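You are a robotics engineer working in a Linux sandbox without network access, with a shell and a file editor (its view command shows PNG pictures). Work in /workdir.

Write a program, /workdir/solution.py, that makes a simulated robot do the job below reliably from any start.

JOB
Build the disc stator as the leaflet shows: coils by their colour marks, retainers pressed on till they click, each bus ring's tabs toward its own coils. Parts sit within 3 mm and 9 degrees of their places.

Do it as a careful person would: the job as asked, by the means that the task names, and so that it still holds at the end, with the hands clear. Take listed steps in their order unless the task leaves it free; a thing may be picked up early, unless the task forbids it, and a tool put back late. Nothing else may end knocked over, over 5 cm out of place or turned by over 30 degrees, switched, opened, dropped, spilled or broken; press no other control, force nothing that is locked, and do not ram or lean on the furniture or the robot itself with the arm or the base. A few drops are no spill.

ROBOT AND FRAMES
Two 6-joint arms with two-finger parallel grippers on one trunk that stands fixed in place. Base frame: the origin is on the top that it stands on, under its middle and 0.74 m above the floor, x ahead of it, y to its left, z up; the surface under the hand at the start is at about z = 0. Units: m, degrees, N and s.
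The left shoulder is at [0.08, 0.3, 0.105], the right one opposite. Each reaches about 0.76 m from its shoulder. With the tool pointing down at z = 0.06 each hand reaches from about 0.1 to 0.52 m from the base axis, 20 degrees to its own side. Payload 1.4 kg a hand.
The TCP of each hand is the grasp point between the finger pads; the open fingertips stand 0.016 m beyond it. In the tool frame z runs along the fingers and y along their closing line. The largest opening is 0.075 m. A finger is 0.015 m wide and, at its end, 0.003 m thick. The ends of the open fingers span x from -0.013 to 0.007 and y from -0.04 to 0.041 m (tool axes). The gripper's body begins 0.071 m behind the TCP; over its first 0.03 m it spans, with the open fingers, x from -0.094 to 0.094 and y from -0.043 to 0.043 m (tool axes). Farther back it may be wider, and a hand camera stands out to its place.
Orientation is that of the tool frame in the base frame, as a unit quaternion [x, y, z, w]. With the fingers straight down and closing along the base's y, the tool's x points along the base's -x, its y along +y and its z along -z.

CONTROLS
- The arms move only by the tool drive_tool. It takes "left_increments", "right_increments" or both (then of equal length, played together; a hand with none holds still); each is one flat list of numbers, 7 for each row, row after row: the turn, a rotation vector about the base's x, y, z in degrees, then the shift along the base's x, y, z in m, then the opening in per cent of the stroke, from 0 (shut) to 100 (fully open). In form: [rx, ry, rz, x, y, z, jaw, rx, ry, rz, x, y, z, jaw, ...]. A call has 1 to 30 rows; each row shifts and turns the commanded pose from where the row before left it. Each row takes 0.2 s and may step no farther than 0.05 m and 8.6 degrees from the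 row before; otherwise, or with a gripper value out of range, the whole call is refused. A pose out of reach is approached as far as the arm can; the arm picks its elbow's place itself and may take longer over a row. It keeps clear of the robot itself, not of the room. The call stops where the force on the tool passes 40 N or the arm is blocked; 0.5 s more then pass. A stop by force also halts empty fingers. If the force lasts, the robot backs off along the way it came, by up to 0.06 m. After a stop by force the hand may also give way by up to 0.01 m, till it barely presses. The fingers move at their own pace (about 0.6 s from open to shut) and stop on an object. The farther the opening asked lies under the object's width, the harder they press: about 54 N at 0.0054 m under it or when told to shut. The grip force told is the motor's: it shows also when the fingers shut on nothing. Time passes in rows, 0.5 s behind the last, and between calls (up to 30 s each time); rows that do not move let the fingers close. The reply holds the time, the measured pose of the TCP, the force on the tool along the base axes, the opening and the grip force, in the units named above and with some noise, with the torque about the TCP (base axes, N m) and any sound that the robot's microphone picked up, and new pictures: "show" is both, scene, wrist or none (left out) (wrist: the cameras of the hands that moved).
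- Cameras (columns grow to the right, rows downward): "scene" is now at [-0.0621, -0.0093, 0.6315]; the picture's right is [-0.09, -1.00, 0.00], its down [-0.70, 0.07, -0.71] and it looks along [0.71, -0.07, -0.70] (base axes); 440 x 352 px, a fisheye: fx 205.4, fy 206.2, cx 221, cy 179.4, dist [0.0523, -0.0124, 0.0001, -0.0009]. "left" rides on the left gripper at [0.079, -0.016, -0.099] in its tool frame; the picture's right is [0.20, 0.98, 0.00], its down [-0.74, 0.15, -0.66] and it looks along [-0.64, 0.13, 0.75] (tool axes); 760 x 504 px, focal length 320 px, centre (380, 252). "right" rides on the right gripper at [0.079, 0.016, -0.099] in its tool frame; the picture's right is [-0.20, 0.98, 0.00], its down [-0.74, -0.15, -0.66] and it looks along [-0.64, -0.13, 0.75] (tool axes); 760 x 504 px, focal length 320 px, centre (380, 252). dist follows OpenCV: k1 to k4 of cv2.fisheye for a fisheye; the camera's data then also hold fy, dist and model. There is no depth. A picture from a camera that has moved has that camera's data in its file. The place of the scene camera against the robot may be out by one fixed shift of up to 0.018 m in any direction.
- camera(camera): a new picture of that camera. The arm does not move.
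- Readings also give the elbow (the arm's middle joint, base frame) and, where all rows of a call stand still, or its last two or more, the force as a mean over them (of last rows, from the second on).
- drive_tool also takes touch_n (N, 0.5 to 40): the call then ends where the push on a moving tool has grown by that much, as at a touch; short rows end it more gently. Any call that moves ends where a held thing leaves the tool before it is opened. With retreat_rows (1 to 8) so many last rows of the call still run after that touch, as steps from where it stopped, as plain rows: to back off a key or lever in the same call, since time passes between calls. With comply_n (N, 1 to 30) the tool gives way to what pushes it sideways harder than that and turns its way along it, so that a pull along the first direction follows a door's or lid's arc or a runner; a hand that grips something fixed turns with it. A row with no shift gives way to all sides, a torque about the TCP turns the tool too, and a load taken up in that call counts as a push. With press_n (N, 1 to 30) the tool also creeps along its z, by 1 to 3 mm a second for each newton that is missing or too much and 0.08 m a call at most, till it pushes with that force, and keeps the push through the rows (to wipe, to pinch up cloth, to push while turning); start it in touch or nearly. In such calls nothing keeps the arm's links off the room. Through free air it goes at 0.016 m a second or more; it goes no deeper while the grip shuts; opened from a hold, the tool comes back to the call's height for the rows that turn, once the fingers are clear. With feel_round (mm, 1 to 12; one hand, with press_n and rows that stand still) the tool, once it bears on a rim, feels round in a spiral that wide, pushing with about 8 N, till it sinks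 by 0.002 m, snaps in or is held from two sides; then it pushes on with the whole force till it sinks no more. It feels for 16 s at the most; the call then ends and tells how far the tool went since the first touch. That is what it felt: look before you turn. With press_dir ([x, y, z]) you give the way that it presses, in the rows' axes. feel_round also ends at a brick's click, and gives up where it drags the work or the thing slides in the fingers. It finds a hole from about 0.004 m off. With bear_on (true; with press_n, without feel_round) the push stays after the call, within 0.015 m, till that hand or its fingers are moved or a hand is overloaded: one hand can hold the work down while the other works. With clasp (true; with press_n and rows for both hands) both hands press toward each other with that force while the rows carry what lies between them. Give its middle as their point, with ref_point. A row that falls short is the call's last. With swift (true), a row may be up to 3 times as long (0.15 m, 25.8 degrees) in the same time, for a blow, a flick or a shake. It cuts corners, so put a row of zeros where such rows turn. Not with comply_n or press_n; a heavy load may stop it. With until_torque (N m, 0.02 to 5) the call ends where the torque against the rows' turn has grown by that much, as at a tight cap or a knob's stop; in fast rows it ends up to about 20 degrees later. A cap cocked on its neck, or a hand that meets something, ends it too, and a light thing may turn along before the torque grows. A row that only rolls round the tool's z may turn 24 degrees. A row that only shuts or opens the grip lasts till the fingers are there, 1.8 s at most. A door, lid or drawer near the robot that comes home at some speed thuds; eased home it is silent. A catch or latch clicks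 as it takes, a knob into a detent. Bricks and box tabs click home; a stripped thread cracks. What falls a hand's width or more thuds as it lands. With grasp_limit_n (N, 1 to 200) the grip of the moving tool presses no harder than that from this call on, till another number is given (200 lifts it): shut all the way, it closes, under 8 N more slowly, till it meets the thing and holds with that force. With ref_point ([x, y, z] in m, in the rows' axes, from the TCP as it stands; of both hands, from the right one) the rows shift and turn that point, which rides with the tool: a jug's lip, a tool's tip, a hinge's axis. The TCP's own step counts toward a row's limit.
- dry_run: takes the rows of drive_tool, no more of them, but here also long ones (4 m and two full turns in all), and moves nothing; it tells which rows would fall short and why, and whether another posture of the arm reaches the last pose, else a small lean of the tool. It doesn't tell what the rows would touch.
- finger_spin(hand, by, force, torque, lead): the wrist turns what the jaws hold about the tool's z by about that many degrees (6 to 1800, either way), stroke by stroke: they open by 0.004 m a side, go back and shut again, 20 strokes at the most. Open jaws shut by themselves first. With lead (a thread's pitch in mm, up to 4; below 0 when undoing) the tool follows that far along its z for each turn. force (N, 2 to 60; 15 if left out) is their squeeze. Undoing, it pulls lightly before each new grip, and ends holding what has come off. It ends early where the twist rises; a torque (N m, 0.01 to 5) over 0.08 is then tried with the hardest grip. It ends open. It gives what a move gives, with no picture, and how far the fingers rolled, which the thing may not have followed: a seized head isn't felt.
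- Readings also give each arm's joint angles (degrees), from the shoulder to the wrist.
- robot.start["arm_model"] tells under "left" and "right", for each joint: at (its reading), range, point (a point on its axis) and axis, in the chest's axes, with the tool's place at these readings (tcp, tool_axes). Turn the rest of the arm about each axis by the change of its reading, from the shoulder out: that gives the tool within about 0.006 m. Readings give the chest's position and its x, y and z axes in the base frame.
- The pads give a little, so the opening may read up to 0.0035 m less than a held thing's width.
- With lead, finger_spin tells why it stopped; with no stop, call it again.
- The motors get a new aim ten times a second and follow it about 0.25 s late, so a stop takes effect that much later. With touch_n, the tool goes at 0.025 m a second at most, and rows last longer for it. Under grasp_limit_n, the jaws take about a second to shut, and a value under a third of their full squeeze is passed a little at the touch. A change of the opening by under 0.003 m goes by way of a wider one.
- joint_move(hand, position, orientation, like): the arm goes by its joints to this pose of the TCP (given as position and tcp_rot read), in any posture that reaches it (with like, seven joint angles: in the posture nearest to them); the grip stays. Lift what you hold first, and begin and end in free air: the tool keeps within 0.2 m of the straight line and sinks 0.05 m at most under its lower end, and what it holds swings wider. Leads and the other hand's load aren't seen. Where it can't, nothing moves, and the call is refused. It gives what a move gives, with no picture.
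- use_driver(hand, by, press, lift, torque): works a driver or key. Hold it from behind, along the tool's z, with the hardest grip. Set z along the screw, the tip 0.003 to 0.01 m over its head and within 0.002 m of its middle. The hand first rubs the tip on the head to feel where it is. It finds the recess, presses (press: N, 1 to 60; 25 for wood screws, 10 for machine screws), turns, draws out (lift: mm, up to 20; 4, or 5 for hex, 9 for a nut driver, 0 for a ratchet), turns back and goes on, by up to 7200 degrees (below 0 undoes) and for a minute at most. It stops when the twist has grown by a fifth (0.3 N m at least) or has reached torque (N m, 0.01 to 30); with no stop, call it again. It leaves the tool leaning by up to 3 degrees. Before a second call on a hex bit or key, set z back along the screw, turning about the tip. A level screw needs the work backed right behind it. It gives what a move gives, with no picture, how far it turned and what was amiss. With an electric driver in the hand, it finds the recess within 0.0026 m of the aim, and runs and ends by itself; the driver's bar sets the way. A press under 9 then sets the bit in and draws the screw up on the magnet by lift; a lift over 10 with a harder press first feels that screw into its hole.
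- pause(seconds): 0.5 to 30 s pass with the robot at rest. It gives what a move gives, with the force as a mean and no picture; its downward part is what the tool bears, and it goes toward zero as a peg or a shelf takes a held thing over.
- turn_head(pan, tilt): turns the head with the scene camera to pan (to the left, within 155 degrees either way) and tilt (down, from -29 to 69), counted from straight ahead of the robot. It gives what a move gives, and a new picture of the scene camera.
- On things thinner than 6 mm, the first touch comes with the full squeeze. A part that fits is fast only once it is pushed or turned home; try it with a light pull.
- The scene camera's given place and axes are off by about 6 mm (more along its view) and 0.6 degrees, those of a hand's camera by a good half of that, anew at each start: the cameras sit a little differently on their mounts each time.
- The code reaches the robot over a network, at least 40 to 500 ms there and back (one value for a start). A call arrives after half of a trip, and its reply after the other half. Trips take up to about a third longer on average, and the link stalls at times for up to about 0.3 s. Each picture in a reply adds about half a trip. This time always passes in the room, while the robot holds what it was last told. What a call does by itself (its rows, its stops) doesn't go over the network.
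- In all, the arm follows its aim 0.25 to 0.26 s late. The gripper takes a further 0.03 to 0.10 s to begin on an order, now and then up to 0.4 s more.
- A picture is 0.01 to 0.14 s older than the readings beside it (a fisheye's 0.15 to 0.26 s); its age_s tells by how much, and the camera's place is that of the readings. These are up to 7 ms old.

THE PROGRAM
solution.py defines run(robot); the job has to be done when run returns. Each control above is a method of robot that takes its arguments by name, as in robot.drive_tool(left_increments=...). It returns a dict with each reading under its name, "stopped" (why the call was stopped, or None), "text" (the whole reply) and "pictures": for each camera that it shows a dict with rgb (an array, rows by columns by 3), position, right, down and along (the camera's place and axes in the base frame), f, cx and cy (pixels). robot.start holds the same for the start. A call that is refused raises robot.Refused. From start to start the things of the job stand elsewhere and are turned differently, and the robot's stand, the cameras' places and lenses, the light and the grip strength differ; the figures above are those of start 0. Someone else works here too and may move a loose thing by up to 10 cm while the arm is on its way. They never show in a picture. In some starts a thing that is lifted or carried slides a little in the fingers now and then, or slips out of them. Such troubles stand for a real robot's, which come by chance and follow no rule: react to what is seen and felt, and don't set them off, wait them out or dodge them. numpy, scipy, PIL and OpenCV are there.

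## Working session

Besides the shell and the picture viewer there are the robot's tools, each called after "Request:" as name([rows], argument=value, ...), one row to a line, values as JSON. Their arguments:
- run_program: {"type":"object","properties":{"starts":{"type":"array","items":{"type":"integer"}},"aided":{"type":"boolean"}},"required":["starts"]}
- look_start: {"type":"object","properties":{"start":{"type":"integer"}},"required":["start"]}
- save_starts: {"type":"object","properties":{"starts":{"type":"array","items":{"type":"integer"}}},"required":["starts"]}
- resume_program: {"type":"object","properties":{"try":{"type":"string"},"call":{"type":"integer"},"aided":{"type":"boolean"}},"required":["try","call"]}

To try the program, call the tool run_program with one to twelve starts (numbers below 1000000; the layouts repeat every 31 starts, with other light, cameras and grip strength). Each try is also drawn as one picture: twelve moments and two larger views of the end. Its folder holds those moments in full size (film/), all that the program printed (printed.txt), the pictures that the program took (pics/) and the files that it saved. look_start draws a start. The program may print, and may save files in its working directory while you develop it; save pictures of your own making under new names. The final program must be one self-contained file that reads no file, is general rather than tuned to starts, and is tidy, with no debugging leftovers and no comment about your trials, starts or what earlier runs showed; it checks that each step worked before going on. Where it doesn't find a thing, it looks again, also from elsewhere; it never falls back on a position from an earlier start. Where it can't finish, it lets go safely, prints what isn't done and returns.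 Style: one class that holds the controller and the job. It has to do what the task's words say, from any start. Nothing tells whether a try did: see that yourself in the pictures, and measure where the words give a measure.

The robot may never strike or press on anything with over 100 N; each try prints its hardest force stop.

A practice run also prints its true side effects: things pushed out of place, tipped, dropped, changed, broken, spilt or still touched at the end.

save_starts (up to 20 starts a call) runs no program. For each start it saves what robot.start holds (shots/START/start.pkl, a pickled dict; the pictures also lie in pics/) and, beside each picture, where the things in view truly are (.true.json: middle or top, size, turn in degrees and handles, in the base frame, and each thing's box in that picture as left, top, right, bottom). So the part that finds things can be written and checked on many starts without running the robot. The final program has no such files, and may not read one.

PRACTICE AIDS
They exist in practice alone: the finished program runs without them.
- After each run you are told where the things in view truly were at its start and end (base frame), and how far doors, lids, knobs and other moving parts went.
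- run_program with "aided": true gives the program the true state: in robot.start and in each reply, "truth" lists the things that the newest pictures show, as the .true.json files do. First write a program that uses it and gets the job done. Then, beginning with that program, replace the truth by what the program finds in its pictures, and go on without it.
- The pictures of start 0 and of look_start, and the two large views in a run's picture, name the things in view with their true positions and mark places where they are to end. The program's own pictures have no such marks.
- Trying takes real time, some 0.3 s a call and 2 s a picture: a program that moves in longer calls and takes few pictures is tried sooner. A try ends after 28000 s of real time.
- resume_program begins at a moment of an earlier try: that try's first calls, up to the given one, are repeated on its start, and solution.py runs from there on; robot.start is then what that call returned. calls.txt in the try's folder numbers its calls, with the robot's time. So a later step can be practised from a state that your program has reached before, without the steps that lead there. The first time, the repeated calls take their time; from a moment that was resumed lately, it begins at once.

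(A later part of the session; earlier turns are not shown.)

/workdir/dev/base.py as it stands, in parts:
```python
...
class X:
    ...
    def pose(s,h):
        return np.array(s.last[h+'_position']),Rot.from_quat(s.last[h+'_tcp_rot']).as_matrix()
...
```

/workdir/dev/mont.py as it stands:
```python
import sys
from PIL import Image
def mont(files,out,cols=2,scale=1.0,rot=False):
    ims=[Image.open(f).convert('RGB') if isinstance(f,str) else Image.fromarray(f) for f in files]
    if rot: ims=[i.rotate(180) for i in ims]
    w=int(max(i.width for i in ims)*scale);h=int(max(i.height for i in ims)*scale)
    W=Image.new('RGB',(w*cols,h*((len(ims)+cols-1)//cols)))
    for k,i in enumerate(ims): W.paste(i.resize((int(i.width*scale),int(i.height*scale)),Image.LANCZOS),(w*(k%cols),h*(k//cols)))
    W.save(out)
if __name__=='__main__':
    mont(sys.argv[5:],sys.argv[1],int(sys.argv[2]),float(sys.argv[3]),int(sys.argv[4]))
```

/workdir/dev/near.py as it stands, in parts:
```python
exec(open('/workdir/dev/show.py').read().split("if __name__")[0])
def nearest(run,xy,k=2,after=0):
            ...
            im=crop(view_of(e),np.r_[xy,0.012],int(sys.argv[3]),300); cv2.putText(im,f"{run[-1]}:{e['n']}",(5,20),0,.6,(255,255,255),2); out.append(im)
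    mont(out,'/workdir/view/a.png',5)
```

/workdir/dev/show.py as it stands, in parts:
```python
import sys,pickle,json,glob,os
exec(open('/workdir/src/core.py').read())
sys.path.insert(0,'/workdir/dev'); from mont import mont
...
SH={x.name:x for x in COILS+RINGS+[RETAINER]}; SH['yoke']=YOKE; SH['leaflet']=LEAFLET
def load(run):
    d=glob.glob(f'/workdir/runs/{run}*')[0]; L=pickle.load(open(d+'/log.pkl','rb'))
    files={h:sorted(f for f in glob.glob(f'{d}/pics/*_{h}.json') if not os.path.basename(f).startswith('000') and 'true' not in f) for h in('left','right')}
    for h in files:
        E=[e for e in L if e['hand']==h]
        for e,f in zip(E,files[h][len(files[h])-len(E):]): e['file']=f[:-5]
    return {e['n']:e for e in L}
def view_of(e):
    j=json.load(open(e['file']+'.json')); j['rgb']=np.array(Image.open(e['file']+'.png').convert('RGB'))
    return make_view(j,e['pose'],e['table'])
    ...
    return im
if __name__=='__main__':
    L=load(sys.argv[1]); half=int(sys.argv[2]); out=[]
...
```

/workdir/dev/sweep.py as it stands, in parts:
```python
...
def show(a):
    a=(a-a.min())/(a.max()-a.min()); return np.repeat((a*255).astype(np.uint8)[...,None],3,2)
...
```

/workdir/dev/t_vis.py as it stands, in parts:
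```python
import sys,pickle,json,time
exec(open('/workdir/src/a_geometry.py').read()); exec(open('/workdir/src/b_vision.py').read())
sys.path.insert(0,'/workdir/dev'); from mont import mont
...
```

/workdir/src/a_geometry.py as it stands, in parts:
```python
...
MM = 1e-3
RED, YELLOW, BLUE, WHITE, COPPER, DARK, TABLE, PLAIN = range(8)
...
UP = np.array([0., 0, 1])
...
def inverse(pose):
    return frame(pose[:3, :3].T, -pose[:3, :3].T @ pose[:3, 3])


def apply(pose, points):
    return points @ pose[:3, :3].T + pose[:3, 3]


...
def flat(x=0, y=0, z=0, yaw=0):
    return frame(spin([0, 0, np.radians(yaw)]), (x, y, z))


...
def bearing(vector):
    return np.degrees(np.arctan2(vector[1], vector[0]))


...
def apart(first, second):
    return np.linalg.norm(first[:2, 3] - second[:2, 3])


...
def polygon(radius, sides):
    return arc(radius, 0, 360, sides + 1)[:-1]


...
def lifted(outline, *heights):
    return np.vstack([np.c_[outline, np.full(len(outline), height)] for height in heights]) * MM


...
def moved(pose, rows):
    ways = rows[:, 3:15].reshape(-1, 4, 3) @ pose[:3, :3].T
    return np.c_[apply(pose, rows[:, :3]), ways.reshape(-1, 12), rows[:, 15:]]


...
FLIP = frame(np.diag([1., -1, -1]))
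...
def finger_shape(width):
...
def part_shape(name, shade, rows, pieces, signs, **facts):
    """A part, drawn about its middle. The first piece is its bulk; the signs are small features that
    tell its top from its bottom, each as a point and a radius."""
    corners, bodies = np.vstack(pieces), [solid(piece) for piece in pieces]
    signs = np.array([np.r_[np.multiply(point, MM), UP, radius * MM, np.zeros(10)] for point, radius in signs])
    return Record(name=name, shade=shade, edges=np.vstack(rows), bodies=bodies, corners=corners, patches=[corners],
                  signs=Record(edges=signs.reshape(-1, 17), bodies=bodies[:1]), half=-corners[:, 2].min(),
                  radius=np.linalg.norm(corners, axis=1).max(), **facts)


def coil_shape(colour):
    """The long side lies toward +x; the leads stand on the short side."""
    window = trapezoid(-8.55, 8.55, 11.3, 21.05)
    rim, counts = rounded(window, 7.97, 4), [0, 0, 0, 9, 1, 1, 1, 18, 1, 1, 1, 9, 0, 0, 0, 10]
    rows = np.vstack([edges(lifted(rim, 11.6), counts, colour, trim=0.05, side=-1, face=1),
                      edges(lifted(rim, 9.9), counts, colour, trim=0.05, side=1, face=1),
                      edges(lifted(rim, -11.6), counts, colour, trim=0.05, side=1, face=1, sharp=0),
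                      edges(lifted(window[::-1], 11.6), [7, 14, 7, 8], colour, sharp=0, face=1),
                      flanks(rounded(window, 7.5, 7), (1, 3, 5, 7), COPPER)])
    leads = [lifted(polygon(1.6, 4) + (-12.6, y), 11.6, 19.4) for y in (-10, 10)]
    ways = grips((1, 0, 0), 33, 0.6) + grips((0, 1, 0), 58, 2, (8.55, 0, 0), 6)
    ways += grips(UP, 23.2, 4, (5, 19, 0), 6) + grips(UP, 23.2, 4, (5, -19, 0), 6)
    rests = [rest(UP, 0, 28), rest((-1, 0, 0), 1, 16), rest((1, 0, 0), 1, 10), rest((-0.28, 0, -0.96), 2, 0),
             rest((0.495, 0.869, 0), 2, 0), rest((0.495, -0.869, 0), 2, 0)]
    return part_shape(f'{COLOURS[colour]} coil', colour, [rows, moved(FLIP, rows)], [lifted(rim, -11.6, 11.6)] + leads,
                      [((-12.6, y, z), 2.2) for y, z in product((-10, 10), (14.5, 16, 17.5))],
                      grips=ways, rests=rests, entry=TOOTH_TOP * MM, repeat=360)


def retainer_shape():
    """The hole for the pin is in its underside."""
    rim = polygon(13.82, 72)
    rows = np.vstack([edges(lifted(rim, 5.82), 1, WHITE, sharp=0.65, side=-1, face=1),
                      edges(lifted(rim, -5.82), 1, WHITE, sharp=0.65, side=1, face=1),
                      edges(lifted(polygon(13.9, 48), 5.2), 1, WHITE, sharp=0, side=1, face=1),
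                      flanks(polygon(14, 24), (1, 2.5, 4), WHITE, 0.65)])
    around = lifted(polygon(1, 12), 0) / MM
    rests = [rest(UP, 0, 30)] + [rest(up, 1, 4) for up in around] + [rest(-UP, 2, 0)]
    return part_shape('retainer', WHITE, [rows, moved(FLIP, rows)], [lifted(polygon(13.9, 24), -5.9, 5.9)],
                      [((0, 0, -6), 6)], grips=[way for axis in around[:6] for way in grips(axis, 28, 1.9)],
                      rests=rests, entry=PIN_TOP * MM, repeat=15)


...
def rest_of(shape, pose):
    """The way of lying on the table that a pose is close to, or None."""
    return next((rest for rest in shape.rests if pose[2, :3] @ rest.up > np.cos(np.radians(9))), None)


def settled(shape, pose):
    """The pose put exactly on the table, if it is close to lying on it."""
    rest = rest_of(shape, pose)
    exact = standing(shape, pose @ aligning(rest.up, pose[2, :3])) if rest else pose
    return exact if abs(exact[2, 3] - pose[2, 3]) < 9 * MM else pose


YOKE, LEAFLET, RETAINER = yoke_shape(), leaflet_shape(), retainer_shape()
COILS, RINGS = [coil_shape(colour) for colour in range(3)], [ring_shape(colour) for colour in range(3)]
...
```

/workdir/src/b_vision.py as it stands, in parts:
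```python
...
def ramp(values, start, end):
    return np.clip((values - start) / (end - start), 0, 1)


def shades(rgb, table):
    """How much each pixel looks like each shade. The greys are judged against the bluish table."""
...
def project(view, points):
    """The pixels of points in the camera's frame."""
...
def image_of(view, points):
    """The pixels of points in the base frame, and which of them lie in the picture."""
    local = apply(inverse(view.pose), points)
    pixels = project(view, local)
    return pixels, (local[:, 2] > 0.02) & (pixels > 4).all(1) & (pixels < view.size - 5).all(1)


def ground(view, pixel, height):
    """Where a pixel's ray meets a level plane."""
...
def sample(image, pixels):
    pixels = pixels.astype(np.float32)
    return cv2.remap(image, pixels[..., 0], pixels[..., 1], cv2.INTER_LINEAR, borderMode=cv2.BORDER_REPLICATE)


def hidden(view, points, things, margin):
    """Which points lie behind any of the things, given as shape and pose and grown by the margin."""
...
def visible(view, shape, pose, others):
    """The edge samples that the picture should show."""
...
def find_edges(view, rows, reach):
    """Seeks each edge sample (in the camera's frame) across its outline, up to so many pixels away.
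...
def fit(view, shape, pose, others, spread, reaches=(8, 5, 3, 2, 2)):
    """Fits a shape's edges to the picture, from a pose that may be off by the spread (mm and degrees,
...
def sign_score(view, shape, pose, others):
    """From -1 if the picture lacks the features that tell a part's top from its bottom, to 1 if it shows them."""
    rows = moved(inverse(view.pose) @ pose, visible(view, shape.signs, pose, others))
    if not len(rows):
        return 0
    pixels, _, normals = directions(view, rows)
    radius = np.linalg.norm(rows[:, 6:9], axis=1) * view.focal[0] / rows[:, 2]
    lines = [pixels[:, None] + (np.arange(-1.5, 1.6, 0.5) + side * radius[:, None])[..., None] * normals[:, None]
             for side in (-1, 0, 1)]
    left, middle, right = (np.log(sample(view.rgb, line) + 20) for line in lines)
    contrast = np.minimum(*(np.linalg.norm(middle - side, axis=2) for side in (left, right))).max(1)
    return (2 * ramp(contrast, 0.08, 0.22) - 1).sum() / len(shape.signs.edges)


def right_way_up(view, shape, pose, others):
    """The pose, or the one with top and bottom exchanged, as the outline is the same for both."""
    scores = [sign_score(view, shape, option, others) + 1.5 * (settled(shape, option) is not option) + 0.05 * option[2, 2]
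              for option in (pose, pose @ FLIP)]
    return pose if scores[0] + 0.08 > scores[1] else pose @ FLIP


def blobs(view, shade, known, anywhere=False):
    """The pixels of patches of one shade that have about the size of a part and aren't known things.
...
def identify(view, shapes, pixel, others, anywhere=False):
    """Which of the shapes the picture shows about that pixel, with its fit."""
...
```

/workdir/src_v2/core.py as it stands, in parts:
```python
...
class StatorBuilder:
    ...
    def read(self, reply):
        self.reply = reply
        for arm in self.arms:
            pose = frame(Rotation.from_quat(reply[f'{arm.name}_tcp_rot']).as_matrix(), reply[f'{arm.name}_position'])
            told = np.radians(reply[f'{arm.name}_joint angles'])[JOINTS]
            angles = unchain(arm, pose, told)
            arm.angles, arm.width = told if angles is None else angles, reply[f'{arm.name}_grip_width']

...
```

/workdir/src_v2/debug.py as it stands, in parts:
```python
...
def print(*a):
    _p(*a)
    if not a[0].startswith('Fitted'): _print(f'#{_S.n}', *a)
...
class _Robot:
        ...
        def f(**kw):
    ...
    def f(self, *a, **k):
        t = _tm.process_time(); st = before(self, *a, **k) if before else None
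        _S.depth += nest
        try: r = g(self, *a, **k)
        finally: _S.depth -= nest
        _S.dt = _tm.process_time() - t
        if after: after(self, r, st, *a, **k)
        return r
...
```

```bash
cd /workdir; cat > dev/v3.py <<'E'
import sys,pickle,json,glob,os,time
exec(open('/workdir/src/a_geometry.py').read()+open('/workdir/src/b_vision.py').read())
src=open('/workdir/dev/show.py').read().split("if __name__")[0].replace("exec(open('/workdir/src/core.py').read())","")
exec(src)
W=lambda T:np.r_[T[:3, 3] * 1e3, bearing(T[:2, 0]), np.degrees(np.arccos(np.clip(T[2, 2],-1,1)))].round(1)
def crop(v,centre,half,size,draw=()):
    c=image_of(v,centre[None])[0][0] if len(centre)==3 else np.array(centre); k=size/(2*half)
    M=np.array([[k,0,size/2-k*c[0]],[0,k,size/2-k*c[1]]]); im=cv2.warpAffine(v.rgb.astype(np.uint8),M,(size,size),flags=cv2.INTER_CUBIC)
    for sh,po,col,*o in draw:
        for s,r in ((sh,5),)+(((sh.signs,9),) if hasattr(sh,'signs') else ()):
            rows=visible(v,s,po,o[0] if o else [])
            for u in (image_of(v,apply(po,rows[:,:3]))[0] if len(rows) else []): cv2.circle(im,tuple(((u-c)*k*4+size*2).round().astype(int)),r,col if r==5 else (0,255,255),-1,cv2.LINE_AA,2)
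    return im
E
cat > /tmp/t.py <<'E'
exec(open('/workdir/dev/v3.py').read())
from collections import defaultdict
R=defaultdict(list); S=defaultdict(list); G=defaultdict(list)
for run in ('015_start9','015_start12','015_start4','015_start8'):
    L=load(run)
    for n,e in list(L.items())[::3]:
        v=None; F=[(finger_shape(e['width']),e['tool'])]
        for a,p,q,s,c in e['log']:
            if a in SH and ('coil' in a or a=='retainer') and s>0.5 and c>25 and (e['held'] or q[2,3]<0.01) and (s>0.8 or a=='retainer'):
                sh=SH[a]; d=np.linalg.norm(q[:3,3]-e['pose'][:3,3])
                v=v or view_of(e); f=fit(v,sh,q@flat(z=sh.half),F,(3,3,3,2,2,5))
                held=np.linalg.norm(q[:3,3]-e['tool'][:3,3])<0.035 and e['held'] is not None
                key=a.split()[-1]+(' held' if held else ' near' if d<0.16 else ' mid' if d<0.24 else ' far')
                S[key].append(f.share); G[key].append(sign_score(v,sh,f.pose,F)-sign_score(v,sh,f.pose@FLIP,F))
                if d>0.2 or f.share<0.6: continue
                rows=visible(v,sh,f.pose,F); loc=moved(inverse(v.pose)@f.pose,rows); px,nm,fo=find_edges(v,loc,3)
                err=((px-project(v,loc[:,:3]))*nm).sum(1)*loc[:,2]/v.focal[0]*1e3
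                for r,x,k in zip(rows,err,fo): R[key,'flank' if abs(r[5])>.9 else round(r[2]*1e3,1),r[16]].append(x if k else np.nan)
for k in sorted(S): print(k,len(S[k]),'share',np.percentile(S[k],[2,10,50]),'sign',np.percentile(G[k],[0,5,25,50]))
for k in sorted(R,key=str):
    x=np.array(R[k]); print(k,len(x),'found %.2f'%np.isfinite(x).mean(),np.nanpercentile(x,[20,50,80]))
E
python3 /tmp/t.py
```

```text
coil far 18 share [0.8  0.87 0.91] sign [0.   0.41 0.56 0.89]
coil held 43 share [0.81 0.84 0.93] sign [0.03 0.05 0.36 0.53]
coil mid 43 share [0.77 0.84 0.93] sign [-0.62 -0.43  0.17  0.73]
coil near 13 share [0.93 0.94 0.96] sign [-0.83 -0.72 -0.32 -0.02]
retainer far 25 share [0.45 0.85 0.95] sign [0.   0.87 1.   1.  ]
retainer held 69 share [0.86 0.9  0.97] sign [-1.    0.26  0.6   1.  ]
retainer mid 41 share [0.83 0.9  0.96] sign [0.62 1.   1.   1.  ]
retainer near 26 share [0.81 0.88 0.98] sign [-0.15  0.56  1.    1.  ]
('coil held', 'flank', np.float64(1.0)) 40 found 0.45 [-0.66 -0.57 -0.43]
('coil held', np.float64(-11.6), np.float64(0.0)) 537 found 0.93 [-0.05  0.01  0.05]
('coil held', np.float64(11.6), np.float64(0.0)) 1546 found 0.99 [-0.14 -0.06 -0.  ]
('coil held', np.float64(11.6), np.float64(1.0)) 766 found 0.94 [-0.15 -0.05  0.  ]
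('coil held', np.float64(9.9), np.float64(1.0)) 621 found 0.97 [-0.09 -0.01  0.07]
('coil mid', 'flank', np.float64(1.0)) 41 found 0.41 [-1.19 -0.91 -0.66]
('coil mid', np.float64(-11.6), np.float64(0.0)) 338 found 0.86 [-0.06  0.04  0.11]
('coil mid', np.float64(11.6), np.float64(0.0)) 745 found 1.00 [-0.13 -0.04  0.01]
('coil mid', np.float64(11.6), np.float64(1.0)) 643 found 1.00 [-0.07 -0.01  0.03]
('coil mid', np.float64(9.9), np.float64(1.0)) 416 found 1.00 [-0.23 -0.04  0.06]
('coil near', 'flank', np.float64(1.0)) 24 found 0.50 [-0.54 -0.37 -0.27]
('coil near', np.float64(-11.6), np.float64(0.0)) 163 found 0.99 [-0.09  0.01  0.05]
('coil near', np.float64(11.6), np.float64(0.0)) 468 found 1.00 [-0.14 -0.06 -0.01]
('coil near', np.float64(11.6), np.float64(1.0)) 450 found 1.00 [-0.1  -0.03  0.02]
('coil near', np.float64(9.9), np.float64(1.0)) 223 found 1.00 [-0.07 -0.01  0.06]
('retainer held', 'flank', np.float64(0.65)) 97 found 1.00 [-0.06  0.02  0.17]
('retainer held', np.float64(-5.8), np.float64(0.65)) 1822 found 0.99 [-0.16 -0.03  0.09]
('retainer held', np.float64(5.2), np.float64(0.0)) 1220 found 1.00 [0.   0.06 0.17]
('retainer held', np.float64(5.8), np.float64(0.65)) 1776 found 0.99 [-0.2  -0.01  0.15]
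('retainer mid', 'flank', np.float64(0.65)) 285 found 1.00 [-0.18  0.01  0.16]
('retainer mid', np.float64(-5.8), np.float64(0.65)) 775 found 0.99 [-0.29 -0.09  0.06]
('retainer mid', np.float64(5.2), np.float64(0.0)) 513 found 1.00 [0.01 0.08 0.22]
('retainer mid', np.float64(5.8), np.float64(0.65)) 944 found 1.00 [-0.13  0.02  0.19]
('retainer near', 'flank', np.float64(0.65)) 312 found 1.00 [-0.15  0.04  0.19]
('retainer near', np.float64(-5.8), np.float64(0.65)) 829 found 1.00 [-0.26 -0.13  0.06]
('retainer near', np.float64(5.2), np.float64(0.0)) 557 found 1.00 [0.   0.07 0.2 ]
('retainer near', np.float64(5.8), np.float64(0.65)) 1041 found 1.00 [-0.14 -0.01  0.16]
```

```bash
cd /workdir; sed -i 's/rounded(window, 7.5, 7)/rounded(window, 6.95, 7)/' src/a_geometry.py; cat > /tmp/t.py <<'E'
exec(open('/workdir/dev/v3.py').read())
out=[]
for run in ('015_start9','015_start12','015_start4','015_start8'):
    L=load(run); k=0
    for n,e in list(L.items())[::3]:
        F=[(finger_shape(e['width']),e['tool'])]
        for a,p,q,s,c in e['log']:
            if a in SH and ('coil' in a or a=='retainer') and s>0.8 and c>25 and q[2,3]<0.09:
                sh=SH[a]; d=np.linalg.norm(q[:3,3]-e['pose'][:3,3]); v=view_of(e); f=fit(v,sh,q@flat(z=sh.half),F,(3,3,3,2,2,5))
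                g=sign_score(v,sh,f.pose,F),sign_score(v,sh,f.pose@FLIP,F)
                if g[0]-g[1]<0.1 and d<0.2 and k<4:
                    k+=1; im=crop(v,f.pose[:3,3]+(0,0,.01),int(0.03*320/d),300,[(sh,f.pose,(0,255,0),F)]); cv2.putText(im,'%d %.1f %.1f'%(n,*g),(5,20),0,.6,(255,255,255),2); out.append(im)
mont(out,'/workdir/view/a.png',5)
E
python3 /tmp/t.py
```

```text
(no output)
```

View /workdir/view/a.png

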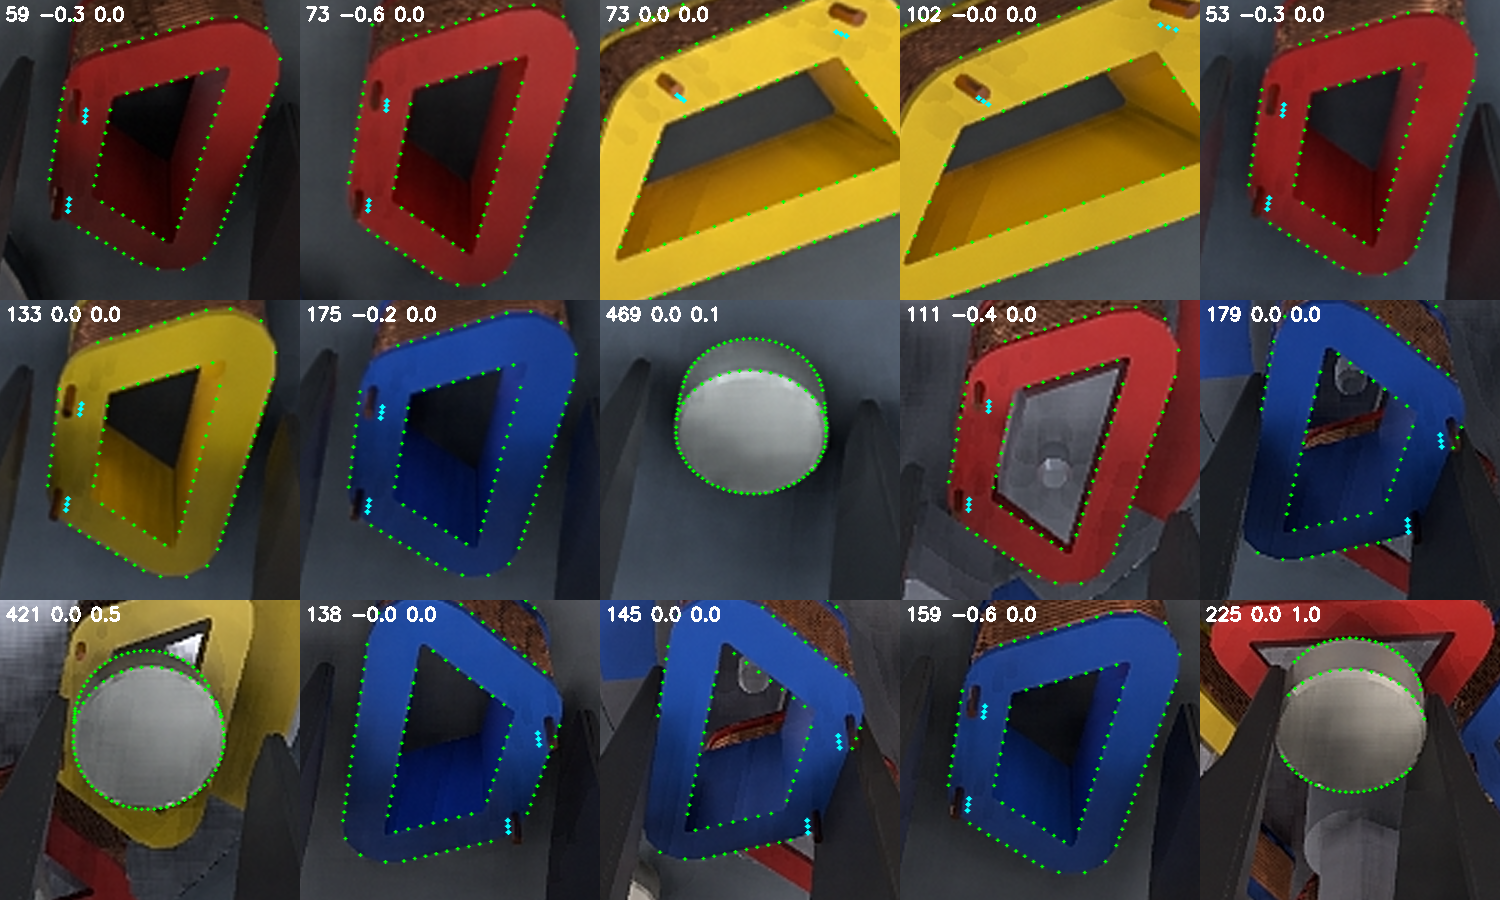

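```bash
cd /workdir; cat > /tmp/t.py <<'E'
exec(open('/workdir/dev/v3.py').read())
D=[]
for run in ('015_start9','015_start12','015_start4','015_start8','015_start1'):
    L=load(run)
    for n,e in list(L.items())[::2]:
        F=[(finger_shape(e['width']),e['tool'])]
        for a,p,q,s,c in e['log']:
            if a in ('yellow coil','blue coil') and s>0.85 and c>40 and np.linalg.norm(q[:3,3]-e['pose'][:3,3])<0.2:
                sh=SH[a]; v=view_of(e); f=fit(v,sh,q@flat(z=sh.half),F,(3,3,3,2,2,5)); D.append((v,f.pose,F,sh))
print(len(D))
X,Y=np.meshgrid(np.arange(-17,-11,.25),np.arange(7,13,.25))
for z in (12,14,16,17.5,18.5,19.5,20.5):
  for sg in (1,-1):
    acc=np.zeros(X.size);cnt=np.zeros(X.size)
    for v,po,F,sh in D:
        P=apply(po,np.c_[X.ravel(),sg*Y.ravel(),np.full(X.size,z)]*MM); px,ok=image_of(v,P); ok&=~hidden(v,P,F,0)
        acc+=sample(v.shades[COPPER],px[None])[0]*ok; cnt+=ok
    m=acc/np.maximum(cnt,1); w=np.clip(m-0.8*m.max(),0,1); print(z,sg,'%.2f'%m.max(),(w@X.ravel()/w.sum()).round(2),(w@Y.ravel()/w.sum()).round(2))
E
python3 /tmp/t.py
```

```text
78
12 1 0.47 -14.4 10.82
12 -1 0.53 -14.37 10.98
14 1 0.51 -14.48 10.91
14 -1 0.57 -14.51 10.92
16 1 0.55 -14.53 10.8
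16 -1 0.60 -14.67 11.04
17.5 1 0.60 -14.54 10.87
17.5 -1 0.65 -14.62 11.03
18.5 1 0.55 -14.54 11.0
18.5 -1 0.60 -14.5 10.76
19.5 1 0.29 -13.73 8.75
19.5 -1 0.34 -14.34 11.82
20.5 1 0.28 -13.64 8.45
20.5 -1 0.33 -14.02 12.26
```

```bash
cd /workdir; python3 - <<'E'
s=open('src/a_geometry.py').read()
s=s.replace("leads = [lifted(polygon(1.6, 4) + (-12.6, y), 11.6, 19.4) for y in (-10, 10)]","leads = [lifted(polygon(1.4, 4) + (-14.5, y), 11.6, 19.4) for y in (-10.9, 10.9)]")
s=s.replace("[((-12.6, y, z), 2.2) for y, z in product((-10, 10), (14.5, 16, 17.5))]","[((-14.5, y, z), 2.2, 0.15) for y, z in product((-10.9, 10.9), (14, 15.5, 17))]")
s=s.replace("[((0, 0, -6), 6)]","[((0, 0, -6), 6, 0.5)]")
s=s.replace("tell its top from its bottom, each as a point and a radius.","tell its top from its bottom, each as a point, a radius and a contrast.")
s=s.replace("signs = np.array([np.r_[np.multiply(point, MM), UP, radius * MM, np.zeros(10)] for point, radius in signs])","signs = np.array([np.r_[np.multiply(point, MM), UP, radius * MM, [0] * 9, contrast] for point, radius, contrast in signs])")
open('src/a_geometry.py','w').write(s)
s=open('src/b_vision.py').read()
s=s.replace("return (2 * ramp(contrast, 0.08, 0.22) - 1).sum() / len(shape.signs.edges)","return np.clip(2 * contrast / rows[:, 16] - 2, -1, 1).sum() / len(shape.signs.edges)")
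s=s.replace("1.5 * (settled(shape, option) is not option) + 0.05 * option[2, 2]","0.8 * bool(rest_of(shape, option)) + 0.05 * option[2, 2]")
open('src/b_vision.py','w').write(s)
E
cat > /tmp/t.py <<'E'
exec(open('/workdir/dev/v3.py').read())
from collections import defaultdict
G=defaultdict(list)
for run in ('015_start9','015_start12','015_start4','015_start8'):
    L=load(run)
    for n,e in list(L.items())[::3]:
        v=None; F=[(finger_shape(e['width']),e['tool'])]
        for a,p,q,s,c in e['log']:
            if a in SH and ('coil' in a or a=='retainer') and s>0.8 and c>25 and (e['held'] or q[2,3]<0.01):
                sh=SH[a]; d=np.linalg.norm(q[:3,3]-e['pose'][:3,3])
                v=v or view_of(e); f=fit(v,sh,q@flat(z=sh.half),F,(3,3,3,2,2,5))
                held=np.linalg.norm(q[:3,3]-e['tool'][:3,3])<0.035 and e['held'] is not None
                key=a.split()[-1]+(' held' if held else ' near' if d<0.16 else ' mid' if d<0.24 else ' far')
                G[key].append(sign_score(v,sh,f.pose,F)-sign_score(v,sh,f.pose@FLIP,F))
for k in sorted(G): print(k,len(G[k]),'sign',np.percentile(G[k],[0,5,25,50]))
E
python3 /tmp/t.py
cat > dev/t_id.py <<'E'
exec(open('/workdir/dev/v3.py').read())
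run=sys.argv[1]; L=load(run); out=[]; T=0; N=0; bad=[]
for n,e in L.items():
    if e['held'] or n<55: continue
    v=view_of(e); F=[(finger_shape(e['width']),e['tool'])]; res=[]
    for shade,shapes in enumerate([*zip(COILS,RINGS),[RETAINER]]):
        known=[]
        for px in blobs(v,shade,[(YOKE,e['yoke'])]):
            g=flat(*ground(v,px,.012))
            if apart(g,e['yoke'])<0.11 or apart(g,v.pose)>0.3 or g[0,3]>0.55: continue
            t=time.time(); r=identify(v,shapes,px,F); T+=time.time()-t; N+=1
            if r.shape:
                po=right_way_up(v,r.shape,r.pose,F)
                if po[2,2]<0.98 or r.share<0.8: res.append(f"{r.shape.name}{W(po)} {r.share:.2f} s{sign_score(v,r.shape,po,F):.1f}/{sign_score(v,r.shape,po@FLIP,F):.1f}"); out.append((n,crop(v,po[:3,3],int(0.04*320/np.linalg.norm(po[:3,3]-v.pose[:3,3])),200,[(r.shape,po,(0,255,0),F)])))
            elif (px>40).all() and (px<v.size-40).all(): res.append(f"?{shade} {W(g)[:2]}"); bad.append((n,crop(v,px,60,200)))
    if res: print(n,*res)
print(T/N,N)
for name,o in (('a',out),('b',bad)):
    for n,im in o: cv2.putText(im,str(n),(5,20),0,.6,(255,255,255),2)
    if o: mont([im for n,im in o][:32],f'/workdir/view/{name}{run[-1]}.png',8)
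E
python3 dev/t_id.py 016_start7 > /tmp/7.txt & python3 dev/t_id.py 016_start0 > /tmp/0.txt; wait; cut -c1-230 /tmp/7.txt
```

```text
coil far 18 sign [0.   0.29 0.66 0.96]
coil held 43 sign [0.5  0.5  0.87 1.  ]
coil mid 43 sign [0.  0.5 1.  1. ]
coil near 13 sign [0.83 0.93 1.   1.  ]
retainer far 23 sign [0. 1. 1. 1.]
retainer held 68 sign [0.85 1.   1.   1.  ]
retainer mid 30 sign [1. 1. 1. 1.]
retainer near 21 sign [1. 1. 1. 1.]
59 red coil[442.1 458.   21.   86.8 166.2] 0.97 s1.0/-0.3 red coil[442.1 458.   21.   86.8 166.2] 0.97 s1.0/-0.4 blue coil[444.6 379.1  14.1 -41.1   0.6] 0.79 s1.0/0.5
61 red coil[444.3 459.2  19.   88.5 165.3] 0.85 s1.0/-0.2 red coil[444.2 459.2  18.9  88.  165. ] 0.85 s1.0/-0.1 ?1 [305.4 432.4]
63 ?0 [421.2 457.1] red coil[443.5 461.7  18.7  86.2 166.5] 0.92 s0.3/-0.3
65 red coil[445.9 460.6  20.   86.9 166.5] 0.88 s0.3/-0.5 ?0 [460.3 470.9]
68 red coil[444.5 460.7  19.9  87.2 166.8] 0.98 s0.3/-0.5 red coil[444.5 460.7  19.9  87.1 166.8] 0.98 s0.3/-0.5
70 red coil[444.2 458.6  21.3  86.8 166. ] 0.92 s0.3/-0.5 red coil[446.6 461.   17.6  86.6 165.8] 0.72 s0.3/-0.5 ?0 [533.5 468.2]
76 red coil[440.2 460.3  19.1  86.8 166.1] 0.97 s0.5/-0.2 red coil[441.5 460.4  18.3  86.6 166.4] 0.98 s0.5/-0.2 ?0 [491.2 428. ] ?1 [273.4 457.2]
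79 ?0 [416.  454.2] ?1 [272.6 456.1] ?1 [312.2 483.5]
81 ?0 [414.6 454.8] ?2 [228.6 544.8]
89 ?0 [436.4 481.9] blue coil[217.6 563.9  15.5 -32.4   1. ] 0.71 s1.0/0.0 blue coil[442.1 380.1  13.7 -41.    1.5] 0.78 s1.0/0.0
91 red coil[443.2 460.5  19.5  86.9 167.1] 0.95 s0.0/-0.5 yellow coil[275.7 392.5  18.5  76.7 166.2] 0.95 s0.0/-1.0 blue coil[215.9 567.6  14.  -32.1   1. ] 0.80 s1.0/0.0
93 ?0 [413.8 462.3] red coil[445.7 460.8  15.   83.3 164.3] 0.91 s0.3/0.2 ?1 [272.8 412.5] yellow coil[273.5 394.2  17.   76.9  11.9] 1.00 s1.0/0.0 blue coil[449.4 378.8   8.9 -41.5   1. ] 0.71 s1.0/-0.5
95 ?1 [178.  319.8] yellow coil[272.6 389.   18.4  69.1 164.7] 0.81 s0.3/0.0 ?1 [247.6 386.9] ?1 [269.5 421.9] ?2 [409.5 358.6]
98 ?1 [176.8 317.1] ?1 [267.7 369.1] ?1 [311.9 411.9]
106 red coil[438.9 455.7  21.4  87.5 166.9] 0.96 s1.0/0.0 yellow coil[274.4 391.5  18.1  76.8 167.5] 0.94 s1.0/0.1 yellow coil[274.4 391.5  18.1  76.8 167.5] 0.94 s1.0/0.1
108 ?1 [246.  395.2] yellow coil[273.1 394.2  17.1  76.3 166.4] 0.99 s0.3/0.0
110 red coil[443.9 460.8  20.   86.9 167.2] 1.00 s0.7/-1.0 red coil[443.9 460.8  20.   86.9 167.2] 1.00 s0.7/-1.0 ?0 [507.2 423.5]
113 red coil[443.4 460.5  19.9  86.9 167.4] 1.00 s0.7/-1.0 red coil[443.4 460.5  19.9  86.7 167.3] 1.00 s0.7/-1.0 red coil[520.7 422.4  15.6 -41.4   0.5] 0.80 s-0.2/-0.2
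121 red coil[444.5 459.5  21.4  85.8 166.3] 0.90 s1.0/-0.7 red coil[444.5 459.4  21.4  85.9 166.3] 0.90 s1.0/-0.7 ?2 [370.4 475.5] ?2 [396.5 460.3]
123 red coil[445.9 459.2  20.2  86.  166.7] 0.87 s1.0/0.1 red coil[445.9 459.5  20.   86.7 166.9] 0.88 s1.0/0.2 yellow coil[278.6 390.4  19.7  77.  167.2] 0.97 s0.8/-0.3 yellow coil[278.7 390.4  19.7  77.  167.1] 0.97 s0.8/-0.3 bl
125 ?0 [504.2 432.3]
141 retainer[292.2 -12.3   5.3  -1.9   0.4] 0.72 s0.0/-1.0
174 retainer[302.8  14.7   9.2  -0.8 178.9] 0.91 s1.0/0.0
176 retainer[303.4  14.5   9.    5.4 179.9] 0.97 s1.0/0.0
178 retainer[210.6  37.5   7.5  -0.5   1. ] 0.79 s0.0/-1.0 retainer[303.4  14.8   8.    1.2 178.8] 0.85 s1.0/0.0
180 retainer[308.6  17.1   5.3  -0.4 179.6] 0.76 s1.0/0.0
193 retainer[303.6  13.1   7.3   1.1 179.3] 0.95 s1.0/0.0
198 retainer[ 279.4 -129.1    3.8   -3.8    0.7] 0.77 s0.0/-1.0
201 yellow bus ring[ 462.4 -291.9    3.8   19.     1. ] 0.66 s0.0/0.0
209 retainer[307.8  14.1   0.4   3.6 179. ] 0.92 s1.0/0.0
0.17794050837672035 215
```

```bash
cd /workdir; cut -c1-200 /tmp/0.txt | head -30; python3 dev/mont.py view/a.png 1 1 0 view/b7.png view/b0.png
```

```text
59 red coil[331.2 245.3  20.1 -68.2  88.7] 0.94 s1.0/0.0 red coil[331.2 245.3  20.1 -66.1  88.7] 0.93 s1.0/0.0 ?1 [374.7 372.9] ?2 [286.6 427.5] blue coil[406.3 221.6  10.1 -14.2   0.5] 0.72 s1.0/-0.6
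61 red coil[334.2 245.5  15.6 102.5  91.3] 0.82 s0.0/-1.0 red coil[334.2 245.5  15.6 109.3  91.2] 0.83 s0.0/-1.0 ?0 [474.1 335.4]
63 red coil[333.4 248.6  17.8 -24.9  89.8] 0.96 s1.0/0.0 red coil[333.4 248.7  17.8  -8.8  89.7] 0.96 s1.0/0.0 ?2 [390.1 251.5]
77 ?1 [401.3 348.2] ?1 [367.3 393.3] ?2 [276.4 455.8]
85 ?0 [461.3 362.4]
89 red coil[ 333.3  250.8   17.5 -169.    90.3] 0.97 s1.0/0.0 ?0 [340.  209.3] blue coil[406.2 217.9  12.7  46.1   0.3] 0.65 s0.2/0.0 blue coil[406.7 216.4  11.7  46.6   0.3] 0.66 s0.2/0.0
91 ?0 [331.  249.8]
94 ?1 [147.9 379.9]
96 ?1 [148.  379.2]
98 ?1 [147.8 379.5]
100 ?1 [147.9 379.6]
109 ?0 [446.8 375. ]
128 ?2 [ 214.1 -163.2] retainer[199.6 -74.5  15.8 152.4  90.2] 0.86 s0.0/-1.0
130 retainer[202.4 -75.2  14.8 154.8  90.6] 0.85 s0.0/-1.0
132 retainer[ 200.2  -77.    15.  -111.    90.2] 0.75 s0.0/0.0
135 retainer[199.8 -74.   15.5  68.1  90.3] 0.97 s0.2/0.0
138 retainer[200.4 -72.7  15.   68.6  90.4] 0.94 s1.0/0.0
140 ?3 [ 318.6 -203. ] retainer[200.2 -72.6  15.5  68.7  90.4] 0.93 s1.0/0.0
152 retainer[200.8 -75.1  14.9  23.1  90.2] 0.86 s1.0/0.0
155 ?0 [ 517.5 -245.7]
158 ?3 [ 487.4 -109.9]
166 ?0 [ 526.9 -238.9]
168 retainer[197.2 -75.3  12.   74.7  88.6] 0.88 s1.0/0.0
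172 ?0 [ 533.8 -237.2]
187 retainer[ 403.  -126.8    4.2   -0.2  179.3] 0.92 s1.0/0.0
0.14619496741581484 183
```

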